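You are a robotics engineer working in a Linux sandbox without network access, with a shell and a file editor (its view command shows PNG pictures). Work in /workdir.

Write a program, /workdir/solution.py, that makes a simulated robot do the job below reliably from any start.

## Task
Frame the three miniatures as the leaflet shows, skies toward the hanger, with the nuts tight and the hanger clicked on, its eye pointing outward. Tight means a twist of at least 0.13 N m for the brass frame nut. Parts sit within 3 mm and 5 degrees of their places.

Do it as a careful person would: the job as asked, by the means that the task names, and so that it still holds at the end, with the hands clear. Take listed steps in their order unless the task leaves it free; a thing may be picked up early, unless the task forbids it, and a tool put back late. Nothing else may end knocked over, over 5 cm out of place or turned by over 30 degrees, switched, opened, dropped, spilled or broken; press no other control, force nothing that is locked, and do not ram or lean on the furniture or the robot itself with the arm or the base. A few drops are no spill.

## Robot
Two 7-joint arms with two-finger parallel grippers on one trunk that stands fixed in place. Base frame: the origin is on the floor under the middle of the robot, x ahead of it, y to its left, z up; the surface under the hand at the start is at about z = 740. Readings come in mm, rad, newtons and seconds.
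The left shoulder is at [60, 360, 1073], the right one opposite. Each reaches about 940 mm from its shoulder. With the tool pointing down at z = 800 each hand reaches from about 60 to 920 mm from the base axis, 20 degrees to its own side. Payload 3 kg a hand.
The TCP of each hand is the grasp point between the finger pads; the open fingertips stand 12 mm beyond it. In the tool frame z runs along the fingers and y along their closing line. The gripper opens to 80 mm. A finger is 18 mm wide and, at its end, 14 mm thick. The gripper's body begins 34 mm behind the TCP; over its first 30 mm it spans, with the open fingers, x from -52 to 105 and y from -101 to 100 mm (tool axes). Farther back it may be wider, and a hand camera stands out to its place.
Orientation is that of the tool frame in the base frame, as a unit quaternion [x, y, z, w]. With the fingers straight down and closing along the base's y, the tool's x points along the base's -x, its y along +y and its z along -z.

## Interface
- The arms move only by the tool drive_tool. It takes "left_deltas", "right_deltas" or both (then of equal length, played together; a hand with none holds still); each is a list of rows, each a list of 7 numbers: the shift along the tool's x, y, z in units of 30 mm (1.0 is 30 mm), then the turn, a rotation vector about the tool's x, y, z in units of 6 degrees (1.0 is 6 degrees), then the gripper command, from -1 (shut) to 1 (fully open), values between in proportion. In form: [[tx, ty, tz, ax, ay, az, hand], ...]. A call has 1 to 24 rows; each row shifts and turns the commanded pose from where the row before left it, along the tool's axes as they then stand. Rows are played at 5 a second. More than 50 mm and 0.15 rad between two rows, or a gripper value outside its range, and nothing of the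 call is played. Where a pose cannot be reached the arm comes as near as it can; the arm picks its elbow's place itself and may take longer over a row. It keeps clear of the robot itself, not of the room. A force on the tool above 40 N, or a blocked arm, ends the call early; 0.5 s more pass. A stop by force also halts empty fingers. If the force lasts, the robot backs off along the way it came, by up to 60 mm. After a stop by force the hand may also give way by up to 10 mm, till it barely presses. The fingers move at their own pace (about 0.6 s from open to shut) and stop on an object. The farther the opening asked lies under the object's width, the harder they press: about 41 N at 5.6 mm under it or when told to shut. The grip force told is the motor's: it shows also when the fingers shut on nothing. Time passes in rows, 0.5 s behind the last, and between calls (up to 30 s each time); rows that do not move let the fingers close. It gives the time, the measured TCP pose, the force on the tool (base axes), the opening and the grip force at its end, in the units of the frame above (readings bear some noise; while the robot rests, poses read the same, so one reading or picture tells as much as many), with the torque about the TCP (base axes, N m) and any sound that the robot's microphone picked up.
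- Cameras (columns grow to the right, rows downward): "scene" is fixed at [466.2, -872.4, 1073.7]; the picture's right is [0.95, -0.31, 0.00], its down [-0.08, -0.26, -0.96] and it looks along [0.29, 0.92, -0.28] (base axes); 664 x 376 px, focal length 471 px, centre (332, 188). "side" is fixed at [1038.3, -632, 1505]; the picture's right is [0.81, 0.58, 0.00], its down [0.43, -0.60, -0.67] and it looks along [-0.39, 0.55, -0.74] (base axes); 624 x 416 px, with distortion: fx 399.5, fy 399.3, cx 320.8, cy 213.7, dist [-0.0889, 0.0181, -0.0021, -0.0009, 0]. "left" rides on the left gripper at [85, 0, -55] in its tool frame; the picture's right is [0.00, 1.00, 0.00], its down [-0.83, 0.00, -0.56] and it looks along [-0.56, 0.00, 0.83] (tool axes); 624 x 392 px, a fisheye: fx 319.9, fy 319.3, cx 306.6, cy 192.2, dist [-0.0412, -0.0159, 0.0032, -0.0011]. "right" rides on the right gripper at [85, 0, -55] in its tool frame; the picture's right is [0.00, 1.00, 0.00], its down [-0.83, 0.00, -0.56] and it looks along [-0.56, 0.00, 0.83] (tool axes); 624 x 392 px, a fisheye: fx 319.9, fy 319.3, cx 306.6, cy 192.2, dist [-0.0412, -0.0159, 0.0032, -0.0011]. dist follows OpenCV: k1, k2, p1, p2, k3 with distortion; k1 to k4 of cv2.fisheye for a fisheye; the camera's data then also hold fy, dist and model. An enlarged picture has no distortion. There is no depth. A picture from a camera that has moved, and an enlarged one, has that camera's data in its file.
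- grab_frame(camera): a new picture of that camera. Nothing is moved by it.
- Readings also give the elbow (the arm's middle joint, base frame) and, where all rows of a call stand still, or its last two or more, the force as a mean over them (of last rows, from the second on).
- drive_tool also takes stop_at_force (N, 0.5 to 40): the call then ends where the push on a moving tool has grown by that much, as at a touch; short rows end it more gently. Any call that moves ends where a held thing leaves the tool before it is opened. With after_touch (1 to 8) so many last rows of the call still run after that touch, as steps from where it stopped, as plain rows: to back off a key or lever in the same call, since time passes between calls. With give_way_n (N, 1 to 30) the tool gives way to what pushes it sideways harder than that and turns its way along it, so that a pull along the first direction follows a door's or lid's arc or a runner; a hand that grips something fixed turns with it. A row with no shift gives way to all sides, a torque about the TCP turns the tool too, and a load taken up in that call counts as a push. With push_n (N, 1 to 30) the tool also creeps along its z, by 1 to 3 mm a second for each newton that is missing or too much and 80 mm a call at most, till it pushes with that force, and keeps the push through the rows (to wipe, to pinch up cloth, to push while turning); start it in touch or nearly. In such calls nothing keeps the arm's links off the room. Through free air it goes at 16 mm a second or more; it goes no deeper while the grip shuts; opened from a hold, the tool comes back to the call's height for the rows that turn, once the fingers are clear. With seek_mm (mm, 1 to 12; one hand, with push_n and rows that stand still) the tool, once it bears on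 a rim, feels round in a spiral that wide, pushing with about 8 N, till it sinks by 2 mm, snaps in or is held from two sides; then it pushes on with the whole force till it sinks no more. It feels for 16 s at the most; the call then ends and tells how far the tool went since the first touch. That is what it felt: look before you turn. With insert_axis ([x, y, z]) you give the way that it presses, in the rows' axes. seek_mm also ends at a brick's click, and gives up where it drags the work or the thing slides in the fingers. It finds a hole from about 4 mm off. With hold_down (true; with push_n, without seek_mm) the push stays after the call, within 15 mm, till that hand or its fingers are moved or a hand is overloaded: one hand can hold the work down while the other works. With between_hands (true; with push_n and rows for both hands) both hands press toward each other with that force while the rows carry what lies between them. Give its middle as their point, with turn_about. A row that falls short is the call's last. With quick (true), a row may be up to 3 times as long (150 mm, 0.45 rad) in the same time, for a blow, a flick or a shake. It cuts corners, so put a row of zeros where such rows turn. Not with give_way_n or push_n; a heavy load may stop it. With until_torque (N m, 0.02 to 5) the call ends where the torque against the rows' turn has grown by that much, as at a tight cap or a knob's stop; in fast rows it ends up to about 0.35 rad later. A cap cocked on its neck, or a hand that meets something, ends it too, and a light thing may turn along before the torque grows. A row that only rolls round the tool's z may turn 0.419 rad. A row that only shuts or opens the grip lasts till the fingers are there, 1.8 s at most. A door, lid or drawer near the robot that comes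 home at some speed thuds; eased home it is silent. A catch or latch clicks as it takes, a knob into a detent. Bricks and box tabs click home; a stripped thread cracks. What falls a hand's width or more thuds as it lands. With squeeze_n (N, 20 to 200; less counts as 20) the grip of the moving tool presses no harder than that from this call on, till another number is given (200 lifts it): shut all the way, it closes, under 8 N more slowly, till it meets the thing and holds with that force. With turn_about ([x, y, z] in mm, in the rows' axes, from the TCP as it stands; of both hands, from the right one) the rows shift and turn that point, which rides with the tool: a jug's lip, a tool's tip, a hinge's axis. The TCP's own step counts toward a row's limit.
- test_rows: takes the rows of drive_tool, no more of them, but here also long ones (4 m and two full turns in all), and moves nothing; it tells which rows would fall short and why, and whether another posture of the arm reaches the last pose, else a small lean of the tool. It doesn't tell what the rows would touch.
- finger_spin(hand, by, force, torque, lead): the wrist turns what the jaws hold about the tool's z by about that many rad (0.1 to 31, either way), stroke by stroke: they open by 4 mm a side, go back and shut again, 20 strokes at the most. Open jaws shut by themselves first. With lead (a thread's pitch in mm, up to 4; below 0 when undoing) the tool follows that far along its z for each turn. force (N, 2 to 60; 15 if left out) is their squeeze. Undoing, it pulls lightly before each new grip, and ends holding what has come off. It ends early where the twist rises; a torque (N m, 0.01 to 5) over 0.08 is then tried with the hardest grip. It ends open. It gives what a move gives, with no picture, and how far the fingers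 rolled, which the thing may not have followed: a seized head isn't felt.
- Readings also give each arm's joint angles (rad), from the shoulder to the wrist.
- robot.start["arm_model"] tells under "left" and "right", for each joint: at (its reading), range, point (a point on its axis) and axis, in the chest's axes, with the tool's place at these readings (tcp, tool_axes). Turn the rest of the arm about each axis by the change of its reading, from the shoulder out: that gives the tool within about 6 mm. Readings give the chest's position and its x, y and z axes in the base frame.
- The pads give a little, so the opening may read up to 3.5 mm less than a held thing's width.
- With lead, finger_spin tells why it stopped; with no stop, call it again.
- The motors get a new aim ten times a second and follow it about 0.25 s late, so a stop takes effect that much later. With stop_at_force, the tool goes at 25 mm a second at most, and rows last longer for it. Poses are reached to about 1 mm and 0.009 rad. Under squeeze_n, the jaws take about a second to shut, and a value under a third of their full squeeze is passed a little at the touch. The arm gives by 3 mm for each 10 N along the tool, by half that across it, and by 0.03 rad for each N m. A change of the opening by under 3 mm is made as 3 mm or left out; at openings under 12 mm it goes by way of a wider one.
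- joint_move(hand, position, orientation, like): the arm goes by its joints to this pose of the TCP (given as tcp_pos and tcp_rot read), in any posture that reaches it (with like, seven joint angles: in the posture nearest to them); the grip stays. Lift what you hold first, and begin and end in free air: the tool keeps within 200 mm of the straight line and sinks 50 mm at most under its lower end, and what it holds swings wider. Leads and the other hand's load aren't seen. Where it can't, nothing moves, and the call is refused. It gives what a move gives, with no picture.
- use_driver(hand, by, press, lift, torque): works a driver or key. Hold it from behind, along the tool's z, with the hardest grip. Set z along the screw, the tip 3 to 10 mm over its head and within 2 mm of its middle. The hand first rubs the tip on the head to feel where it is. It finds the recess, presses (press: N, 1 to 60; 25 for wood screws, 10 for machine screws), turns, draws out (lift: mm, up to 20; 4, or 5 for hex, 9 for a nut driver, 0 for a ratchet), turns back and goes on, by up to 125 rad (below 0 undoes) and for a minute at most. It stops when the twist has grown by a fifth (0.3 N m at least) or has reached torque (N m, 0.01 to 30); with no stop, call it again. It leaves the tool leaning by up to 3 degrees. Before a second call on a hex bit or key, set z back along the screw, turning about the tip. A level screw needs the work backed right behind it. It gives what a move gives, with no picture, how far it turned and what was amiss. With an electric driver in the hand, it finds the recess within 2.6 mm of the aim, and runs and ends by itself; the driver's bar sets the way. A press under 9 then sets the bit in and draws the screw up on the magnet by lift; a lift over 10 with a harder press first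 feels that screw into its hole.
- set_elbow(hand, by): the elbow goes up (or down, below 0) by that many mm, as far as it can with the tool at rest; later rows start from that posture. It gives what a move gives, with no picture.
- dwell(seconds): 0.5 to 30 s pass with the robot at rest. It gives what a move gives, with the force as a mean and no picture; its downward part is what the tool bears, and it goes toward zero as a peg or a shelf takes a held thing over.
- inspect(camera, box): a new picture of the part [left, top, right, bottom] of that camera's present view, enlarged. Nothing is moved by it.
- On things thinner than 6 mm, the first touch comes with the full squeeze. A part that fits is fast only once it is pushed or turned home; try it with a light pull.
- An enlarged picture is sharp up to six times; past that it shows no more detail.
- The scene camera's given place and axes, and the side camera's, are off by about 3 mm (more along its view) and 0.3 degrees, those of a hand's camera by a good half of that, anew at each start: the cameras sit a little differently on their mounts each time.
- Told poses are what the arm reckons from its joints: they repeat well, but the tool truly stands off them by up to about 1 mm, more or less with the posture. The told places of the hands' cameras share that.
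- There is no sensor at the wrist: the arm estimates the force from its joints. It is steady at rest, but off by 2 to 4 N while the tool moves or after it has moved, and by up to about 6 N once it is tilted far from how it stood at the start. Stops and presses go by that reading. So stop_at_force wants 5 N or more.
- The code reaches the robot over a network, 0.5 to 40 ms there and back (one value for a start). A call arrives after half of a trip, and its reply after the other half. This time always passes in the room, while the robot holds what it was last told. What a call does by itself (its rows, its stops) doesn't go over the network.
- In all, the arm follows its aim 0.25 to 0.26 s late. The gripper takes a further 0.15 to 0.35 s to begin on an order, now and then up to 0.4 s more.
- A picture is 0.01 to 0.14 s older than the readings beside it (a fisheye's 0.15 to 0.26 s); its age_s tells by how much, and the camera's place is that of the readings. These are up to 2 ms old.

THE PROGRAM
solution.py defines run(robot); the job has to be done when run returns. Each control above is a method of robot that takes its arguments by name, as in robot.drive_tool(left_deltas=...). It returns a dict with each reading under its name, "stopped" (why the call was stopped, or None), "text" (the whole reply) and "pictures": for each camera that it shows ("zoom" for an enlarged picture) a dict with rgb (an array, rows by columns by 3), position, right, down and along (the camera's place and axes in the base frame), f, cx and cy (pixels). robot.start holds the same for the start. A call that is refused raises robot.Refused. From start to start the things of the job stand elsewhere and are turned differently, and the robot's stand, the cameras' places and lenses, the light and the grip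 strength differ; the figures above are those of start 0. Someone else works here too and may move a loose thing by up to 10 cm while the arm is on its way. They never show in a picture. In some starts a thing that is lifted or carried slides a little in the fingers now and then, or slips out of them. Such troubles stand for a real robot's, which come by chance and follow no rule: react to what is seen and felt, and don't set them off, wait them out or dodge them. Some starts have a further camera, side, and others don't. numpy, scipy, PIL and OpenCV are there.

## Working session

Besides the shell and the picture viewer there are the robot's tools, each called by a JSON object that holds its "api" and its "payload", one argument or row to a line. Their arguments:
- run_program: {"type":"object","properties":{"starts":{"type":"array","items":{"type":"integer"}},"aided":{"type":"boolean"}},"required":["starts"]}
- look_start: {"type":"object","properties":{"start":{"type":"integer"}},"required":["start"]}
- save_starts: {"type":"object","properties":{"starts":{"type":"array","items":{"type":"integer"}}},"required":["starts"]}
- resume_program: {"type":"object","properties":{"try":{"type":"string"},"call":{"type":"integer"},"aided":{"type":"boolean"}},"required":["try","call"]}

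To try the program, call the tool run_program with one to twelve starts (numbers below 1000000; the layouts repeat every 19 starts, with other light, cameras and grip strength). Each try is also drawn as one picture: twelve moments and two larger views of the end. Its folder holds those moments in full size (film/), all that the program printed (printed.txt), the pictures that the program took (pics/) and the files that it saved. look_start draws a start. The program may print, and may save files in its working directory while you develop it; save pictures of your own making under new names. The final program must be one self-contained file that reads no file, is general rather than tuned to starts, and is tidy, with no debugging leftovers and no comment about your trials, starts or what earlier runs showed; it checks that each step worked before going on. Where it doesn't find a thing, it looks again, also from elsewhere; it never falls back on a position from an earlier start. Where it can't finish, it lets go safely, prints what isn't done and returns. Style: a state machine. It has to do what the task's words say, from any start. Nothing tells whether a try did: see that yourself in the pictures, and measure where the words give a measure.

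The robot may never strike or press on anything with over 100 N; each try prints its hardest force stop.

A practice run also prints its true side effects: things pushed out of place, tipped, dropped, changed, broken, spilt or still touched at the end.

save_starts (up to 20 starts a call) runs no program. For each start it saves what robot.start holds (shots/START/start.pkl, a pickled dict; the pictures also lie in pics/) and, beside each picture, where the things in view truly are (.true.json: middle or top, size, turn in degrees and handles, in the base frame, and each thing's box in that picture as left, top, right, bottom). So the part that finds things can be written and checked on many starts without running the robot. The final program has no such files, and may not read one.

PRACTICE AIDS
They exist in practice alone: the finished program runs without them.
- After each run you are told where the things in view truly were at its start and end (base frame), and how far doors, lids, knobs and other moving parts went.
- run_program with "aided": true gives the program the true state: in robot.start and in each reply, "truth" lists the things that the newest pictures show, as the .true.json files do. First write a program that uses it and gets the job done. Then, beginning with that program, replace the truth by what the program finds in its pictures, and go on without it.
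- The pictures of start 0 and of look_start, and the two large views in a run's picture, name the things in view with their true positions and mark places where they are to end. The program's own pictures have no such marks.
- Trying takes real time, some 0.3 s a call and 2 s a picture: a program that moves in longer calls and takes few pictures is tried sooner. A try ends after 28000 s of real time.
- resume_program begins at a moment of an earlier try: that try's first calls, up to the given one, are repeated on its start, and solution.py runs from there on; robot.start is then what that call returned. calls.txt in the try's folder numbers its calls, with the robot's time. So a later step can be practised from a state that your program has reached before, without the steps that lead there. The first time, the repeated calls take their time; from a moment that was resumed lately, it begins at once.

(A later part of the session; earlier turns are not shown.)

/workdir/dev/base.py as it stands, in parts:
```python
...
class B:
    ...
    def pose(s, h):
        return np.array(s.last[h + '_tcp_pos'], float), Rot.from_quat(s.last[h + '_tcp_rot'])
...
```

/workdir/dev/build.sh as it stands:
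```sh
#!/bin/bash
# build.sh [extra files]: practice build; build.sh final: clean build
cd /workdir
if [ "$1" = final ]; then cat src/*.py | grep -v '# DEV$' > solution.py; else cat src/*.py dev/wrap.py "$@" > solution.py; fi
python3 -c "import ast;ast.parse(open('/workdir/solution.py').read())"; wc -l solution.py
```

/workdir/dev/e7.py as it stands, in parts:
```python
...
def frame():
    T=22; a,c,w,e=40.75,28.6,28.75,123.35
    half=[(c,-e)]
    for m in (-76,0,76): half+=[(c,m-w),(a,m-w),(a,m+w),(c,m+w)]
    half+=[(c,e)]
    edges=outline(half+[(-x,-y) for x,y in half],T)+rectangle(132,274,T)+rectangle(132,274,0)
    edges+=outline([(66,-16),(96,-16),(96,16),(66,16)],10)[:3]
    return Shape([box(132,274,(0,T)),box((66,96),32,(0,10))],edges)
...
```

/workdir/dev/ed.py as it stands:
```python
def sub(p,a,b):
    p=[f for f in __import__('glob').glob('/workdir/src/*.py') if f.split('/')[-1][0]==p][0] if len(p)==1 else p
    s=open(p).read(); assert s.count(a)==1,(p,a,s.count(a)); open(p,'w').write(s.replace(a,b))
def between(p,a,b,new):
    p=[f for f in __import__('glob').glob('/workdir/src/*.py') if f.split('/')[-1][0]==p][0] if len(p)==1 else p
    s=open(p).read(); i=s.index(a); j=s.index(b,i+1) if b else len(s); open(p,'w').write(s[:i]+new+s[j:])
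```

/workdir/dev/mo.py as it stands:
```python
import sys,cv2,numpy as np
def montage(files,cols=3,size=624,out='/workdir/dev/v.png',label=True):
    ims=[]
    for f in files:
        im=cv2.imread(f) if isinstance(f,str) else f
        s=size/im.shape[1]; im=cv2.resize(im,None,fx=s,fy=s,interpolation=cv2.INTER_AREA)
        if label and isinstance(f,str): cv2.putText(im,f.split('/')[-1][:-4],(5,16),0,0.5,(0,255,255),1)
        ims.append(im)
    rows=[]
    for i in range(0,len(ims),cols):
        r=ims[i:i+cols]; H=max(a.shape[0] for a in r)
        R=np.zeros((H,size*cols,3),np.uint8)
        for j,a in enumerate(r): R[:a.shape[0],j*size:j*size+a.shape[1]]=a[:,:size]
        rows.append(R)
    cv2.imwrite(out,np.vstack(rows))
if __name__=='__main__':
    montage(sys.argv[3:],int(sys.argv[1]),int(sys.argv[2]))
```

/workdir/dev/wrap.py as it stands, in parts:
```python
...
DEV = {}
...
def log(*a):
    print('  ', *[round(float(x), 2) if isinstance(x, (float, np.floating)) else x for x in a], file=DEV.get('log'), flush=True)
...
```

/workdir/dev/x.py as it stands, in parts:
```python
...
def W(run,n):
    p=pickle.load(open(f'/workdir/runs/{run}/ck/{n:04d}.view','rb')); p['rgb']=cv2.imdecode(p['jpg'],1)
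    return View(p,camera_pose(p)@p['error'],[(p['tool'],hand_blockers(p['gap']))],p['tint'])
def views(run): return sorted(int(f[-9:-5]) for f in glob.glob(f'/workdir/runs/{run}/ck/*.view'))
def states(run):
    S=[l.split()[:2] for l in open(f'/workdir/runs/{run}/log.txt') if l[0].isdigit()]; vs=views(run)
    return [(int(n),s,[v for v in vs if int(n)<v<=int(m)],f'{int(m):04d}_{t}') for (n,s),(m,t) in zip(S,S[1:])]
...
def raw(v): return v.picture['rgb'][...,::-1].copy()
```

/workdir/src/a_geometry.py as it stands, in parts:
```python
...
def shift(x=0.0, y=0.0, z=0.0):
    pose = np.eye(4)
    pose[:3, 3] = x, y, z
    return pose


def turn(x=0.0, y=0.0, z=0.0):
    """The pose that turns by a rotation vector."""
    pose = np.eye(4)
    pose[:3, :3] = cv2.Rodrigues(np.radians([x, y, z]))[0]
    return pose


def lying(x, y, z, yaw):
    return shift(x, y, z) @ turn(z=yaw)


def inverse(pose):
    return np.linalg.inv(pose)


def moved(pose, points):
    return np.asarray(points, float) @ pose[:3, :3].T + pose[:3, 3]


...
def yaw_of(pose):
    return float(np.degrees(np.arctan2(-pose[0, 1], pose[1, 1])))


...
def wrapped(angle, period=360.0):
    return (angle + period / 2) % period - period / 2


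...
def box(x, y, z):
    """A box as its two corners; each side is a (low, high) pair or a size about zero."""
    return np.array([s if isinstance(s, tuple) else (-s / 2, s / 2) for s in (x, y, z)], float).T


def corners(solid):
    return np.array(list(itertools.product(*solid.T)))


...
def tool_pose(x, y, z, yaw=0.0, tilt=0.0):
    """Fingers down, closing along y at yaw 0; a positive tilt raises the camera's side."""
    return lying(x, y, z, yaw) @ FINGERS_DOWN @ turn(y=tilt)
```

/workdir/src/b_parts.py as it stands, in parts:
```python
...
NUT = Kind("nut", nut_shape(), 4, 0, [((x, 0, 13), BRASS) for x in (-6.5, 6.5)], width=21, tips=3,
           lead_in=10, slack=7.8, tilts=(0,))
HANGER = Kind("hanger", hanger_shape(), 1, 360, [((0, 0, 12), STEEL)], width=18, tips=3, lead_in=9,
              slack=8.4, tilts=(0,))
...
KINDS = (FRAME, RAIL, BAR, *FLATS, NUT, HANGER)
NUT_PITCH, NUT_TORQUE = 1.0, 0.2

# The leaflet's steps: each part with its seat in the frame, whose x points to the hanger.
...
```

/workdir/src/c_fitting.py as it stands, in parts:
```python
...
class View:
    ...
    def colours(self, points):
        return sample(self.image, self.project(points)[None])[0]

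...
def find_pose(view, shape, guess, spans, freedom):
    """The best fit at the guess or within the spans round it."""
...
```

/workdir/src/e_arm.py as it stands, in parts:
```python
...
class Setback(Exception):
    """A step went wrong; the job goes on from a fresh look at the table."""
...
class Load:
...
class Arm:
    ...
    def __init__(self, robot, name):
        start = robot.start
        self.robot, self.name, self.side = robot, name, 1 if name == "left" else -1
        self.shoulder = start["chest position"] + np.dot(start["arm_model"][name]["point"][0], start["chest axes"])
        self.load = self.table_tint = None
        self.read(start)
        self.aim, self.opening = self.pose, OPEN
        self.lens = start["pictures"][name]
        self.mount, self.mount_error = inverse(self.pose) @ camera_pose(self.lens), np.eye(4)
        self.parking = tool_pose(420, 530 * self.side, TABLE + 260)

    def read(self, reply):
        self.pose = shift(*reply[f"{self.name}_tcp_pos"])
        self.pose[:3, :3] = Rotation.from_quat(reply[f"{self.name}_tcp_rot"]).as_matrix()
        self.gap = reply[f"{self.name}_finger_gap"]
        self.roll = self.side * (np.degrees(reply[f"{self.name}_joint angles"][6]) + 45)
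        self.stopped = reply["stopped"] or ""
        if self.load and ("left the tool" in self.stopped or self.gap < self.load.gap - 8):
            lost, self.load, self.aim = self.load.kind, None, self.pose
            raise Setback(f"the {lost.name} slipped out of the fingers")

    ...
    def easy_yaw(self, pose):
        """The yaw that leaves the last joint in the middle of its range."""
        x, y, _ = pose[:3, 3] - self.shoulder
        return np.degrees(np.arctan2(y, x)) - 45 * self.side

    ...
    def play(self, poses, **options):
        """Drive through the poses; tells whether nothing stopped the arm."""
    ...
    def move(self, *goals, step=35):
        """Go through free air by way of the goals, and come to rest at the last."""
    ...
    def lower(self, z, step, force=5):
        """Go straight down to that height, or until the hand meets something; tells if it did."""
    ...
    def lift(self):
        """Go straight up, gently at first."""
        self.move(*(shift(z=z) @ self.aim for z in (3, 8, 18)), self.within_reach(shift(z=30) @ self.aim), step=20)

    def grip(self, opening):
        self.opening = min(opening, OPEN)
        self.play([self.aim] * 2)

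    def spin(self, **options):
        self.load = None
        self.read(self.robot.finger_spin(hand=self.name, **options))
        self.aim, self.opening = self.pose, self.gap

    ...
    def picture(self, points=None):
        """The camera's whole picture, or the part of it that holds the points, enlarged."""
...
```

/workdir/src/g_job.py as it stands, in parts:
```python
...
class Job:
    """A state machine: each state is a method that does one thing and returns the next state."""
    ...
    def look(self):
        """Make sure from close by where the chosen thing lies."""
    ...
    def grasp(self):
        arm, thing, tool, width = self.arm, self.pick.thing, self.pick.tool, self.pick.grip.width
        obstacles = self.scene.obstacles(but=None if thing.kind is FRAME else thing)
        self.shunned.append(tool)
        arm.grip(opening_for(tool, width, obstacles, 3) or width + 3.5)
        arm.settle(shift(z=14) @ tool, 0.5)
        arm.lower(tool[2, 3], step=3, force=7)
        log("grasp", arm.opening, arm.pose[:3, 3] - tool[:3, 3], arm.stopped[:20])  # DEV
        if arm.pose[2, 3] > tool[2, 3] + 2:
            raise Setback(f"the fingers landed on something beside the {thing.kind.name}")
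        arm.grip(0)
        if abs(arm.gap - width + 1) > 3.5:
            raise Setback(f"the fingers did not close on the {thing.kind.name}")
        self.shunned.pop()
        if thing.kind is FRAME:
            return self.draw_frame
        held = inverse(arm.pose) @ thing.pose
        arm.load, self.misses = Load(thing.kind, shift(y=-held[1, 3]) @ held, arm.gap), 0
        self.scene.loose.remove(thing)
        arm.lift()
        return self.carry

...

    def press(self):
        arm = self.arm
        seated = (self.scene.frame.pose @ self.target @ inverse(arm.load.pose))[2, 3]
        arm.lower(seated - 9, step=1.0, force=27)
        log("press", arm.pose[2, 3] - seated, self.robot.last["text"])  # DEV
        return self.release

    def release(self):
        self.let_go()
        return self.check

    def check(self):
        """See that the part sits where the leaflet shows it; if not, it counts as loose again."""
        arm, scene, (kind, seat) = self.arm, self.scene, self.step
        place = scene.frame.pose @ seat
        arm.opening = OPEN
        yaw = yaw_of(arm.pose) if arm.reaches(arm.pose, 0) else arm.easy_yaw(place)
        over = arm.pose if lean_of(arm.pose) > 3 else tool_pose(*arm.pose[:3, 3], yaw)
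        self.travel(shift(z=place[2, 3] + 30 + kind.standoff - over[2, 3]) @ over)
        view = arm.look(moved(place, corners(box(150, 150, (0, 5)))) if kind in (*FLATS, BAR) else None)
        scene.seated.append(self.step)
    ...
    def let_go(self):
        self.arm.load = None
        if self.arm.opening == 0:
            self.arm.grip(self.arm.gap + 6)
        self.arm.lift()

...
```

```bash
cd /workdir; for s in 23 24; do grep -E '^ +(touch|push|pull|down|curve|spin|insert|post|check|SETB)' runs/014_start$s/log.txt | sed 's/  */ /g; s/stopped in row.*tool got/STOP/; s/\.0\b//g' | cut -c1-520; done
```

```text
 post 0.79 [ 0.51 0.2 -0.03] [0.19 0.03 0.19]
 insert hanger [0.2 0.14 1.2 ] 0.01 0.16 stopped in row 1
 touch [0.2 0.14 1.2 ] [0.8, 1.1, 0.4] STOP None ([590, 200], [742, 784], -90)
 push8 [ 0.3 -0.16 1.1 ] [-2.9, 2.2, 8.7] None ([590, 200], [742, 784], -90)
 push14 [ 0.3 -0.16 1. ] [-6.5, 3.1, 15.3] None ([590, 200], [742, 784], -90)
 push20 [ 1.3 -0.16 -1.1 ] [-3.9, 3.6, 17.6] None ([590, 200], [742, 784], -90)
 push28 [ 1.4 -0.26 -3.3 ] [-7.9, 4.8, 28.1] heard: snap None ([590, 200], [742, 784], -90)
 pull [ 1.4 -0.16 -3.3 ] [-0.2, 2.3, 12.6] None ([590, 200], [742, 784], -90)
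 down [ 1.4 -0.06 -3.3 ] [1.6, 1, 1] STOP None ([590, 200], [742, 784], -90)
 check hanger 0.93 [ 0.24 0.16 -0.06] [-0.18 0.2 0.14] 0.32
 insert rail [ 0.88 -0.89 0.52] -0.06 0.26 stopped in row 2
 check rail 0.95 [ 0.25 -0.67 1.42] [ 0.2 -0.44 -0.13] 0.29
 post 0.87 [-0.1 -0.1 0.02] [0.09 0.16 0.19]
 insert nut [ 0.26 -0.33 6.07] 0.11 0.25 stopped in row 9
 spin [626.9 124.3 792.8] : 18.675
 spin [627. 123.3 790.1] : 15.533
 spin [626.5 123.3 789.5] : 9.495
 curve -0:-0.10 1:-0.05 3:-0.07 4:-0.07 6:0.00 7:-0.01 9:0.03 10:0.12 12:0.04 13:0.08 15:0.13 19:0.14 23:0.07 27:-0.02 31:0.08 35:0.04 39:0.10 43:0.02 47:0.24 55:0.24 63:0.06 71:0.07 78:0.21 86:0.09 95:-0.09 103:0.03 111:0.15 119:0.01 127:0.12 135:0.14 143:0.17 151:0.12 159:-0.03 167:0.08 175:0.16 -177:0.00 -169:-0.05 [ 2.56 -2.23 -2.13] ([591, 200], [742, 784], -90) 
 check nut 0.96 [0.33 0.13 0.87] [-0.16 -0.55 -0. ] 0.44
 post 0.9 [0.34 0.17 0.04] [0.02 0.19 0.19]
 insert nut [-0.14 0.17 6.6 ] 0 0.82 stopped in row 1
 spin [624.8 275.8 794.5] : 18.675
 spin [622.7 275.5 792.3] : 15.708
 spin [622.3 276.4 792.1] : 9.495
 curve 0:-0.02 1:0.06 3:0.12 4:0.14 6:0.20 7:0.26 9:0.32 10:0.24 12:0.10 14:0.09 15:0.12 19:0.15 23:0.05 27:0.10 31:0.09 35:0.22 39:0.26 43:0.13 47:0.17 55:0.12 63:0.16 71:0.17 79:0.03 87:0.10 95:0.08 103:0.08 111:0.01 119:-0.01 127:0.14 135:0.13 143:0.04 151:0.02 159:0.15 167:0.12 175:0.06 -177:0.02 -170:0.11 [-3.44 0.67 -1.6 ] ([587, 201], [742, 784], -90) 
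 check nut 0.96 [0.18 0.01 0.98] [-0.11 -0.12 -0. ] 0.2
 post 0.75 [ 0.3 0.26 -0.09] [0.19 0.03 0.18]
 insert hanger [ 0.69 -0.33 0.95] -0.24 0.11 stopped in row 1
 touch [ 0.69 -0.33 0.95] [-0.4, -1.6, 4.6] STOP None ([690, 100], [742, 784], -90)
 push8 [ 0.79 -0.33 0.95] [-1.1, -1.2, 7] None ([690, 100], [742, 784], -90)
 push14 [ 0.89 -0.33 0.85] [-4.8, 0.4, 14.2] None ([690, 100], [742, 784], -90)
 push20 [ 0.89 -0.33 0.75] [-7.7, 1.6, 19.6] None ([690, 100], [742, 784], -90)
 push28 [ 1.19 -0.33 0.45] [-12.5, 3.4, 27.2] None ([690, 100], [742, 784], -90)
 pull [ 0.99 -0.33 0.65] [-6.3, 0.2, 15.1] None ([690, 100], [742, 784], -90)
 down [ 0.99 -0.33 0.75] [-1, -0.7, 5.2] STOP None ([690, 100], [742, 784], -90)
 check hanger 0.87 [ 0.71 -0.12 0.79] [-0.23 0.17 -0.35] 0.19
 insert rail [ 0.18 -0.04 0.7 ] 0.03 0.16 stopped in row 2
 check rail 0.9 [0.74 0.16 1.16] [-0.33 0.28 0.07] 0.46
 post 0.79 [-0.22 0.28 0.03] [0.02 0.2 0.19]
 insert nut [-0.47 0.33 6.01] -0.17 0.05 stopped in row 1
 spin [724.8 175.6 793.2] : 18.675
 spin [723.3 175.6 791.5] : 15.708
 spin [722.5 176. 790.9] : 3.211
 curve 0:0.01 2:0.03 3:0.20 4:0.20 6:0.25 7:0.06 9:0.04 10:0.12 12:-0.01 13:0.12 14:0.04 19:0.15 22:0.32 26:0.24 30:0.32 35:0.32 38:0.14 43:0.22 47:0.03 54:0.35 62:0.30 71:0.21 79:0.02 86:0.22 94:0.30 103:0.01 111:0.06 119:0.38 126:0.25 135:0.10 143:-0.06 151:0.40 159:0.20 167:0.28 175:0.19 -178:0.16 -170:0.32 [-2.47 0.43 -1.89] ([688, 100], [742, 784], -90) 
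 check nut 0.91 [-0.06 -0.18 0.52] [-0.01 0. -0. ] 0.16
 post 0.91 [0.49 0.35 0.07] [0.14 0.14 0.19]
 insert nut [0.03 0.12 6.58] -0.18 0.14 stopped in row 1
 spin [723.1 22.7 792.6] : 18.5
 spin [722.2 22.5 790. ] : 15.533
 spin [721.3 21.1 788.6] : 8.43
 curve -0:0.03 1:0.06 3:0.01 4:0.01 6:0.11 7:0.05 9:0.08 10:0.23 12:0.31 13:0.42 15:0.12 19:-0.04 23:0.38 27:0.14 31:0.39 35:0.20 39:0.29 43:0.18 47:0.19 55:0.17 63:0.04 71:0.27 79:0.20 87:0.08 95:0.08 103:0.00 111:-0.06 119:-0.05 127:0.17 134:0.21 143:0.12 151:0.10 159:0.15 166:0.10 175:0.14 -177:0.06 -169:0.15 [ 1.23 -3.68 -1.12] ([687, 98], [742, 784], -91) 
 check nut 0.81 [0.87 0.18 0.22] [-0.35 -0.53 -0. ] 0.52
```

```bash
cd /workdir; export OMP_NUM_THREADS=1; grep -l -i 'nut' shots/*/pics/*.true.json | wc -l; grep -l -i 'hanger' shots/*/pics/*.true.json | wc -l; cat > /tmp/a.py <<'E'
exec(open('dev/x.py').read())
import collections
r='014_start23'
print(collections.Counter(len(W(r,n).picture['truth'] or []) for n in views(r)))
print({t['name'] for n in views(r) for t in W(r,n).picture['truth'] or []})
ims=[]
for r in('014_start23','014_start24'):
    for n,s,vs,nx in states(r):
        if s=='check' and len(vs)>1: ims.append(raw(W(r,vs[-1])))
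montage(ims,3,420)
E
python3 /tmp/a.py; grep -h heard runs/*/log_calls.txt runs/*/printed.txt runs/*/log.txt 2>/dev/null | sed 's/.*heard/heard/' | cut -c1-60 | sort | uniq -c
```

```text
0
0
Counter({16: 38})
{'blue noon miniature', 'pink dawn miniature', 'long frame rail', 'short frame bar', 'cream spacer', 'orange dusk miniature', 'frame back', 'clear pane'}
      1 heard: snap
      1 heard: snap None ([590.0, 200.0], [742.0, 784.0], -90.0)
```

View /workdir/dev/v.png

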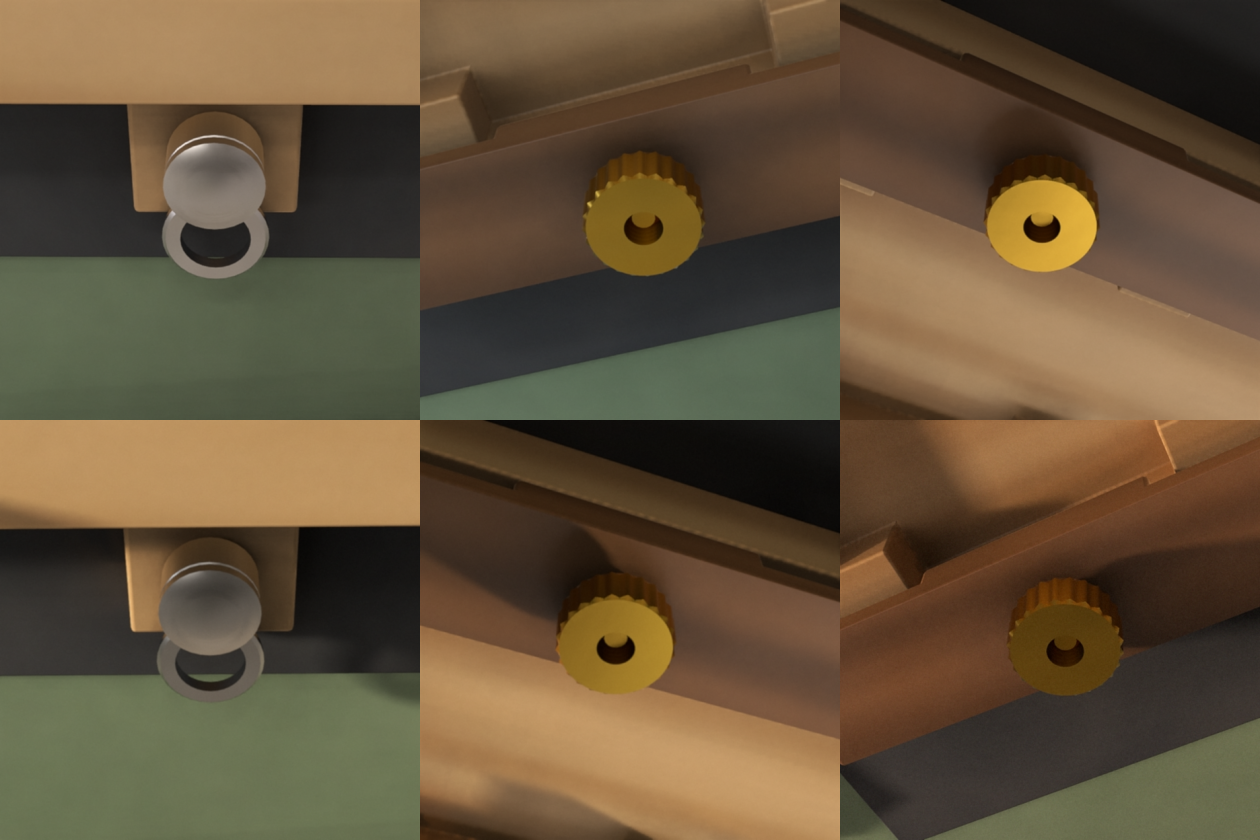

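```bash
cd /workdir; cat > /tmp/e.py <<'E'
exec(open('dev/ed.py').read())
between('g','    def press(self):','    def release','''    def press(self):
        """Press straight on the hanger's cap with the shut fingertips, until it is heard to snap."""
        arm = self.arm
        on_cap = shift(z=HANGER_TOP - HANGER.tips) @ arm.aim
        self.let_go()
        arm.grip(0)
        for aside in self.NUDGES[1:]:
            arm.move(shift(z=6) @ on_cap @ shift(*np.multiply(aside, 2)))
            arm.lower(on_cap[2, 3] - 10, step=1.5)
            for _ in range(20):
                if "snap" in arm.heard or arm.force[2] > 32 or "limit" in arm.stopped:
                    break
                arm.play([shift(*0.1 * arm.force[:2], -1.5) @ arm.aim] * 2)
                log("press", arm.pose[:3, 3] - on_cap[:3, 3], arm.force, arm.heard)  # DEV
            arm.lift()
            if "snap" in arm.heard:
                return self.release
        raise Setback("the hanger did not click")

''')
sub('b','NUT_PITCH, NUT_TORQUE = 1.0, 0.2','NUT_PITCH, NUT_TORQUE = 1.0, 0.2\nHANGER_TOP = 12.0')
sub('e','''        self.stopped = reply["stopped"] or ""
''','''        self.force = np.array(reply[f"{self.name}_ft_force"])
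        self.heard += "".join(line for line in reply["text"].splitlines() if line.startswith("heard"))
        self.stopped = reply["stopped"] or ""
        if "now the measured one" in self.stopped:
            self.aim = self.pose
''')
sub('e','''        self.load = self.table_tint = None
''','''        self.load = self.table_tint = None
        self.heard = ""
''')
sub('g','''        arm.load, self.misses = Load(''','''        arm.heard = ""
        arm.load, self.misses = Load(''')
E
python3 /tmp/e.py; python3 -c "
import pickle; s=pickle.load(open('shots/3/start.pkl','rb')); print(list(s))"
cat > dev/e9.py <<'E'
def extra(): return ' | '.join(l for l in DEV['robot'].last['text'].split('\n') if not l.startswith(('left_', 'right_', 'chest', 'time:', 'left joints', 'right joints', 'stops so far')))[:200]
def fyaw(): return [t for t in DEV['truth'] if t['name'].endswith('back')][0]['yaw']
LEAFLET = [LEAFLET[i] for i in (19, 13, 15, 18)]
Job.PATIENCE = 4
_tighten = Job.tighten
def tighten(self):
    arm = self.arm; h = arm.name
    tool = self.scene.frame.pose @ self.target @ inverse(arm.load.pose)
    _tighten(self)
    def home(): arm.move(tool_pose(*arm.pose[:2, 3], tool[2, 3] + 0.5, arm.easy_yaw(arm.pose) + 60))
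    home()
    if len(self.steps) == 2:
        arm.grip(0); log('gripforce', self.robot.last[h + '_gripper_force'], arm.gap)
        for d in [0] + [3] * 14:
            arm.play([arm.aim @ turn(z=d)] * 2); arm.look(moved(arm.pose, corners(box(26, 26, (0, 10)))))
        for g in (0, 32):
            for T in (0.15, 0.25, 0.35, 0.5, 0.7):
                arm.grip(32); home(); arm.grip(g); y0 = yaw_of(arm.pose)
                arm.play([arm.aim @ turn(z=1.5 * k) for k in range(1, 25)], until_torque=T); arm.aim = arm.pose
                log('until', g, T, wrapped(y0 - yaw_of(arm.pose)), self.robot.last[h + '_torque'][2], fyaw(), extra()[:18])
    else:
        for T in (0.2, 0.3, 0.4, 0.6, 1.0):
            home(); arm.spin(by=3, lead=1, torque=T); log('again', T, fyaw(), arm.pose[:3, 3] - tool[:3, 3], extra())
    return self.release
Job.tighten = tighten
E
dev/build.sh dev/e9.py
```

```text
['stopped', 'text', 'time', 'left_tcp_pos', 'left_tcp_rot', 'left_ft_force', 'left_torque', 'left_finger_gap', 'left_gripper_force', 'left_joint angles', 'left_elbow', 'right_tcp_pos', 'right_tcp_rot', 'right_ft_force', 'right_torque', 'right_finger_gap', 'right_gripper_force', 'right_joint angles', 'right_elbow', 'chest position', 'chest axes', 'pictures', 'arm_model']
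1513 solution.py
```

{"api": "run_program", "payload": {
  "starts": [23,24],
  "aided": true
}}

```text
start 23: the program ran to its end; ended at 814 s after 210 calls; force stops 0; side effects: none; picture: runs/015_start23/film.png
truly, at the start (base frame, mm): frame back middle [590.0, 200.0, 763.0], turned -90.0 degrees; pink dawn miniature middle [514.0, 519.0, 754.0], turned -87.0 degrees; cream spacer middle [403.0, 598.0, 754.0], turned -90.0 degrees; clear pane middle [627.0, 598.0, 753.0], turned -90.0 degrees; blue noon miniature middle [515.0, 422.0, 754.0], turned -90.0 degrees; cream spacer middle [398.0, 514.0, 754.0], turned -89.0 degrees; clear pane middle [629.0, 502.0, 753.0], turned -87.0 degrees; orange dusk miniature middle [511.0, 604.0, 754.0], turned -85.0 degrees; cream spacer middle [407.0, 410.0, 754.0], turned -89.0 degrees; clear pane middle [627.0, 413.0, 753.0], turned -89.0 degrees; short frame bar middle [585.0, -7.0, 748.0], turned -117.0 degrees; short frame bar middle [600.0, -78.0, 748.0], turned -91.0 degrees; short frame bar middle [768.0, -94.0, 748.0], turned 112.0 degrees; short frame bar middle [687.0, -166.0, 748.0], turned -91.0 degrees; long frame rail middle [346.0, 224.0, 745.0], turned -90.0 degrees; long frame rail middle [430.0, 215.0, 745.0], turned -90.0 degrees
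truly, at the end (base frame, mm): frame back middle [585.0, 196.0, 763.0], turned -92.0 degrees; pink dawn miniature middle [514.0, 519.0, 754.0], turned -87.0 degrees; cream spacer middle [403.0, 598.0, 754.0], turned -90.0 degrees; clear pane middle [627.0, 598.0, 753.0], turned -90.0 degrees; blue noon miniature middle [515.0, 422.0, 754.0], turned -90.0 degrees; cream spacer middle [398.0, 514.0, 754.0], turned -89.0 degrees; clear pane middle [629.0, 502.0, 753.0], turned -87.0 degrees; orange dusk miniature middle [511.0, 604.0, 754.0], turned -85.0 degrees; cream spacer middle [407.0, 410.0, 754.0], turned -89.0 degrees; clear pane middle [627.0, 413.0, 753.0], turned -89.0 degrees; short frame bar middle [585.0, -7.0, 748.0], turned -117.0 degrees; short frame bar middle [600.0, -78.0, 748.0], turned -91.0 degrees; short frame bar middle [768.0, -94.0, 748.0], turned 112.0 degrees; short frame bar middle [687.0, -166.0, 748.0], turned -91.0 degrees; long frame rail middle [620.0, 195.0, 769.0], turned -92.0 degrees; long frame rail middle [430.0, 215.0, 745.0], turned -90.0 degrees
The miniatures are framed, the nuts are tight and the hanger is on.

start 24: the program ran to its end; ended at 759 s after 228 calls; force stops 0; side effects: none; picture: runs/015_start24/film.png
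truly, at the start (base frame, mm): frame back middle [690.0, 100.0, 763.0], turned -90.0 degrees; pink dawn miniature middle [615.0, 410.0, 754.0], turned -90.0 degrees; cream spacer middle [504.0, 485.0, 754.0], turned -93.0 degrees; clear pane middle [727.0, 490.0, 753.0], turned -90.0 degrees; blue noon miniature middle [615.0, 322.0, 754.0], turned -90.0 degrees; cream spacer middle [503.0, 410.0, 754.0], turned -90.0 degrees; clear pane middle [727.0, 410.0, 753.0], turned -90.0 degrees; orange dusk miniature middle [615.0, 498.0, 754.0], turned -90.0 degrees; cream spacer middle [498.0, 331.0, 754.0], turned -91.0 degrees; clear pane middle [726.0, 322.0, 753.0], turned -90.0 degrees; short frame bar middle [704.0, -116.0, 748.0], turned -74.0 degrees; short frame bar middle [799.0, -239.0, 748.0], turned -97.0 degrees; short frame bar middle [580.0, -206.0, 748.0], turned 3.0 degrees; short frame bar middle [608.0, -350.0, 748.0], turned 75.0 degrees; long frame rail middle [487.0, 82.0, 745.0], turned -87.0 degrees; long frame rail middle [540.0, 95.0, 745.0], turned -90.0 degrees
truly, at the end (base frame, mm): frame back middle [683.0, 98.0, 763.0], turned -94.0 degrees; pink dawn miniature middle [615.0, 410.0, 754.0], turned -90.0 degrees; cream spacer middle [504.0, 485.0, 754.0], turned -93.0 degrees; clear pane middle [727.0, 490.0, 753.0], turned -90.0 degrees; blue noon miniature middle [615.0, 322.0, 754.0], turned -90.0 degrees; cream spacer middle [503.0, 410.0, 754.0], turned -90.0 degrees; clear pane middle [727.0, 410.0, 753.0], turned -90.0 degrees; orange dusk miniature middle [615.0, 498.0, 754.0], turned -90.0 degrees; cream spacer middle [498.0, 331.0, 754.0], turned -91.0 degrees; clear pane middle [726.0, 322.0, 753.0], turned -90.0 degrees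; short frame bar middle [704.0, -116.0, 748.0], turned -74.0 degrees; short frame bar middle [799.0, -239.0, 748.0], turned -97.0 degrees; short frame bar middle [580.0, -206.0, 748.0], turned 3.0 degrees; short frame bar middle [608.0, -350.0, 748.0], turned 75.0 degrees; long frame rail middle [487.0, 82.0, 745.0], turned -87.0 degrees; long frame rail middle [719.0, 96.0, 769.0], turned -94.0 degrees
The miniatures are framed, the nuts are tight and the hanger is on.
```

```bash
cd /workdir; for s in 23 24; do grep -E '^ +(press|again|until|gripf|insert h|check h|SETB)' runs/015_start$s/log.txt | sed 's/  */ /g; s/stopped in row.*tool got/STOP/; s/\.0\b//g' | cut -c1-260; done
```

```text
 insert hanger [ 0.5 -0.4 0.81] 0.15 0.58 stopped in row 1
 press [ 0.9 -0.1 1.4] [-1.2 -0.1 3.7] 
 press [ 0.9 -0. 1.4] [-0.5 -0.9 5.3] 
 press [ 1. -0. 1.3] [-1. -0.6 7. ] 
 press [ 1. -0.1 1.2] [-1.4 0.9 11.1] 
 press [ 1.1 -0.1 1.2] [-2.9 1. 13.2] 
 press [ 1.1 -0.1 1.1] [-4.6 1.8 17.7] 
 press [ 1.1 -0. 1.1] [-2.9 0.7 18.9] 
 press [ 1.1 -0.1 1. ] [-5.1 1.4 23.2] 
 press [ 0.6 -0. -0.1] [-3.2 1. 22.8] heard: snap
 check hanger 0.92 [ 0.28 0.07 -0.15] [-0.2 0.22 0.44] 0.33
 gripforce 31 20.2
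 until 0 0.15 1.38 -0.08 -90 stopped in row 3 (
 until 0 0.25 35.5 0 -90 
 until 0 0.35 17.32 -0.08 -90 stopped in row 13 
 until 0 0.5 35.84 0.07 -90 
 until 0 0.7 35.62 0.14 -90 
 until 32 0.15 35.98 0.03 -90 
 until 32 0.25 35.73 -0.08 -90 
 until 32 0.35 36.19 -0.04 -90 
 until 32 0.5 35.86 -0.06 -90 
 until 32 0.7 35.98 -0.05 -90 
 again 0.2 -90 [-1.18 -2.42 0.66] fingers rolled: 3.002 | strokes: 2
 again 0.3 -90 [-0.38 -3.22 0.16] fingers rolled: 3.002 | strokes: 2
 again 0.4 -91 [-4.08 -2.72 -0.34] fingers rolled: 3.002 | strokes: 2
 again 0.6 -92 [-1.38 -6.02 -0.54] fingers rolled: 3.002 | strokes: 2
 again 1 -92 [-3.18 -4.52 -0.64] fingers rolled: 3.002 | strokes: 2
 insert hanger [ 0.69 -0.31 0.93] -0.09 0.28 stopped in row 1
 press [-0.01 -0.01 2.2 ] [-1.1 0.6 5.1] 
 press [ 0.09 -0.01 2.1 ] [-2.8 1.3 8.8] 
 press [ 0.19 -0.01 2.1 ] [-3.9 1.8 10.6] 
 press [ 0.09 -0.01 2. ] [-3.2 1.4 13.5] 
 press [ 0.09 -0.01 2. ] [-4.1 1.8 15.1] 
 press [ 0.09 -0.01 1.9 ] [-3.3 1.4 17.5] 
 press [ 0.09 -0.01 1.9 ] [-3.9 1.8 19.2] 
 press [ 0.19 -0.01 1.8 ] [-5.1 2.1 21.3] 
 press [ 0.09 -0.01 1.8 ] [-4.1 1.9 23.8] 
 press [ 0.09 -0.11 1.8 ] [-4.8 2.2 25.4] 
 press [-0.31 0.09 0.7 ] [-2.6 0.9 27.2] heard: snap
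 check hanger 0.87 [ 0.4 0.14 -0.42] [-0.28 0.24 0.65] 0.2
 gripforce 44.9 19.8
 until 0 0.15 0.23 -0.05 -90 stopped in row 2 (
 until 0 0.25 29.81 0.09 -90 stopped in row 21 
 until 0 0.35 1.38 0 -91 stopped in row 3 (
 until 0 0.5 35.16 0.37 -91 
 until 0 0.7 35.33 0.39 -91 
 until 32 0.15 35.46 -0.02 -91 
 until 32 0.25 35.93 -0.01 -91 
 until 32 0.35 36.01 0.05 -91 
 until 32 0.5 36.27 -0.08 -91 
 until 32 0.7 36.02 -0.11 -91 
 again 0.2 -92 [-1.53 -1.29 -0.2 ] fingers rolled: 3.002 | strokes: 2
 again 0.3 -92 [-2.43 -2.29 -0.3 ] fingers rolled: 3.002 | strokes: 2
 again 0.4 -93 [-4.33 -2.09 -0.3 ] fingers rolled: 3.002 | strokes: 2
 again 0.6 -93 [-4.93 -3.79 -0.4 ] fingers rolled: 3.002 | strokes: 2
 again 1 -94 [-6.53 -3.69 -0.4 ] fingers rolled: 3.002 | strokes: 2
```

```bash
cd /workdir; export OMP_NUM_THREADS=1; cat > /tmp/a.py <<'E'
exec(open('dev/x.py').read())
import re
ims=[]
for r in('015_start23','015_start24'):
    calls={int(l.split()[0]):l for l in open(f'runs/{r}/log_calls.txt')}
    for n,s,vs,nx in states(r):
        if s=='tighten' and len(vs)>10:
            out=[]
            for i,k in enumerate(vs):
                v=W(r,k); T=v.picture['tool']
                if i==0: y0=yaw_of(T)
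                f=find_pose(v,NUT.shape,lying(*T[:2,3],775,0),(2,2,3,0,0,0),(1,1,1,0,0,0))
                a=np.radians(np.arange(0,360,.5)); best=[]
                pts=moved(f.pose,np.c_[9.9*np.cos(a),9.9*np.sin(a),a*0+13]); ok=np.abs(wrapped(np.degrees(a)-yaw_of(T),180))<50
                c=v.colours(pts).sum(1); c=(c-cv2.blur(c[None],(31,1))[0])*ok
                amp=[(c*np.exp(1j*m*a)).sum() for m in range(16,40)]
                if i==0: M=int(np.argmax(np.abs(amp)))
                tq=re.findall(r'\[([^]]*)\]',calls[k-1])[2].split(',')[2]
                out.append('%.0f:%.1f(%s)'%(wrapped(y0-yaw_of(T)),-np.degrees(np.angle(amp[M]))/(M+16),tq.strip()))
                if i in(0,5,14): ims.append(raw(v))
            print(r,M+16,*out)
montage(ims,3,400)
E
python3 /tmp/a.py
```

```text
015_start23 26 0:-4.5(-0.06) 3:-4.6(-0.03) 6:-4.5(-0.11) 9:-4.1(0.05) 12:-3.7(0.16) 15:-3.0(0.16) 18:-1.3(0.28) 21:-0.4(0.19) 24:0.2(0.13) 27:0.6(0.11) 30:0.9(0.24) 33:1.8(0.09) 36:1.6(0.11) 39:2.2(0.03) 42:2.0(0.03)
015_start24 26 0:-0.1(-0.11) 3:0.2(0.05) 6:0.5(-0.03) 9:1.6(0.34) 12:3.9(0.19) 15:6.6(0.08) 18:-5.2(0.16) 21:-2.8(0.03) 23:-0.6(0.4) 27:1.1(0.18) 30:3.7(0.32) 33:3.7(0.12) 36:5.1(0.32) 39:4.6(0.1) 42:4.4(-0.07)
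```

View /workdir/dev/v.png

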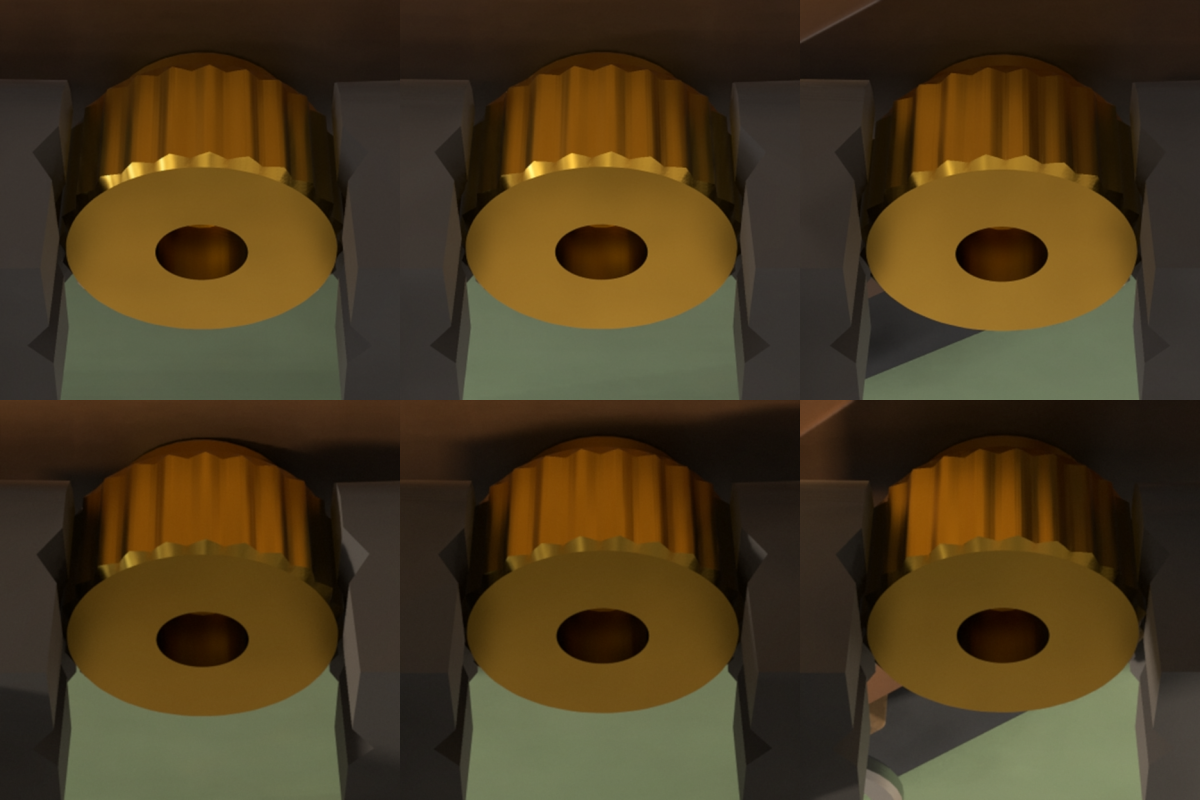

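```bash
cd /workdir; export OMP_NUM_THREADS=1; cat > /tmp/a.py <<'E'
exec(open('dev/x.py').read())
import re
for r in('015_start23','015_start24','014_start23'):
    calls={int(l.split()[0]):l for l in open(f'runs/{r}/log_calls.txt')}
    for n,s,vs,nx in states(r):
        if s=='tighten' and len(vs)>10: print(r,*[calls[k-1].split(']')[3].split()[0] for k in vs])
        if s=='tighten' and r[2]=='4': print(r,*[calls[k].split(']')[3].split()[0] for k in range(n+5,int(nx[:4])) if k in calls])
E
python3 /tmp/a.py; grep -h finger_spin runs/01[45]_start2*/log_calls.txt | sed 's/.*rolled//' | grep -v 3.002 | tr '\n' ';' | sed 's/stopped: the twist at the wrist//g; s/strokes//g'
```

```text
015_start23 20.2 19.9 19.7 19.7 19.7 19.7 19.7 19.9 20.2 20.2 20.2 20.2 19.9 19.7 19.7
015_start24 19.8 19.8 19.5 19.5 19.5 19.5 19.5 19.5 19.5 19.5 19.5 19.8 19.8 19.8 19.8
014_start23 19.9 19.9 19.9 19.9 19.7 19.7 19.7 19.7 19.7 19.7 19.7 19.7 19.9 20.2 20.2 19.9 19.7 19.7 19.7 19.7 20.2 19.9 19.7 19.7 20.2 19.9 19.7 19.9 20.2 19.7 19.7 19.9 20.2 19.7 19.7 19.9 20.2 19.7
014_start23 19.7 19.7 19.7 19.7 19.7 19.7 19.7 19.9 19.9 20.2 20.2 20.2 20.2 19.9 19.7 19.7 19.7 19.7 19.9 20.2 19.9 19.7 19.9 20.2 19.9 19.7 19.9 20.2 19.7 19.7 19.9 20.2 19.7 19.7 19.9 20.2 19.7 19.7
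: 18.675 | : 7;: 15.533 | : 6;: 9.495 | : 6 |  rose to the torque asked for;: 18.675 | : 7;: 15.708 | : 6;: 9.495 | : 7 |  rose to the torque asked for;: 18.675 | : 7;: 15.708 | : 6;: 3.211 | : 5 |  rose to the torque asked for;: 18.5 | : 7;: 15.533 | : 6;: 8.43 | : 7 |  rose to the torque asked for;: 18.675 | : 7;: 15.708 | : 6;: 9.669 | : 7;: 9.564 | : 8 |  rose to the torque asked for;: 18.675 | : 7;: 15.533 | : 6;: 3.648 | : 5 |  rose to the torque asked for;: 18.675 | : 7;: 15.708 | : 6;: 3.875 | : 4 |  rose to the torque asked for;: 18.326 | : 7;: 15.708 | : 6;: 3.648 | : 5 |  rose to the torque asked for;
```

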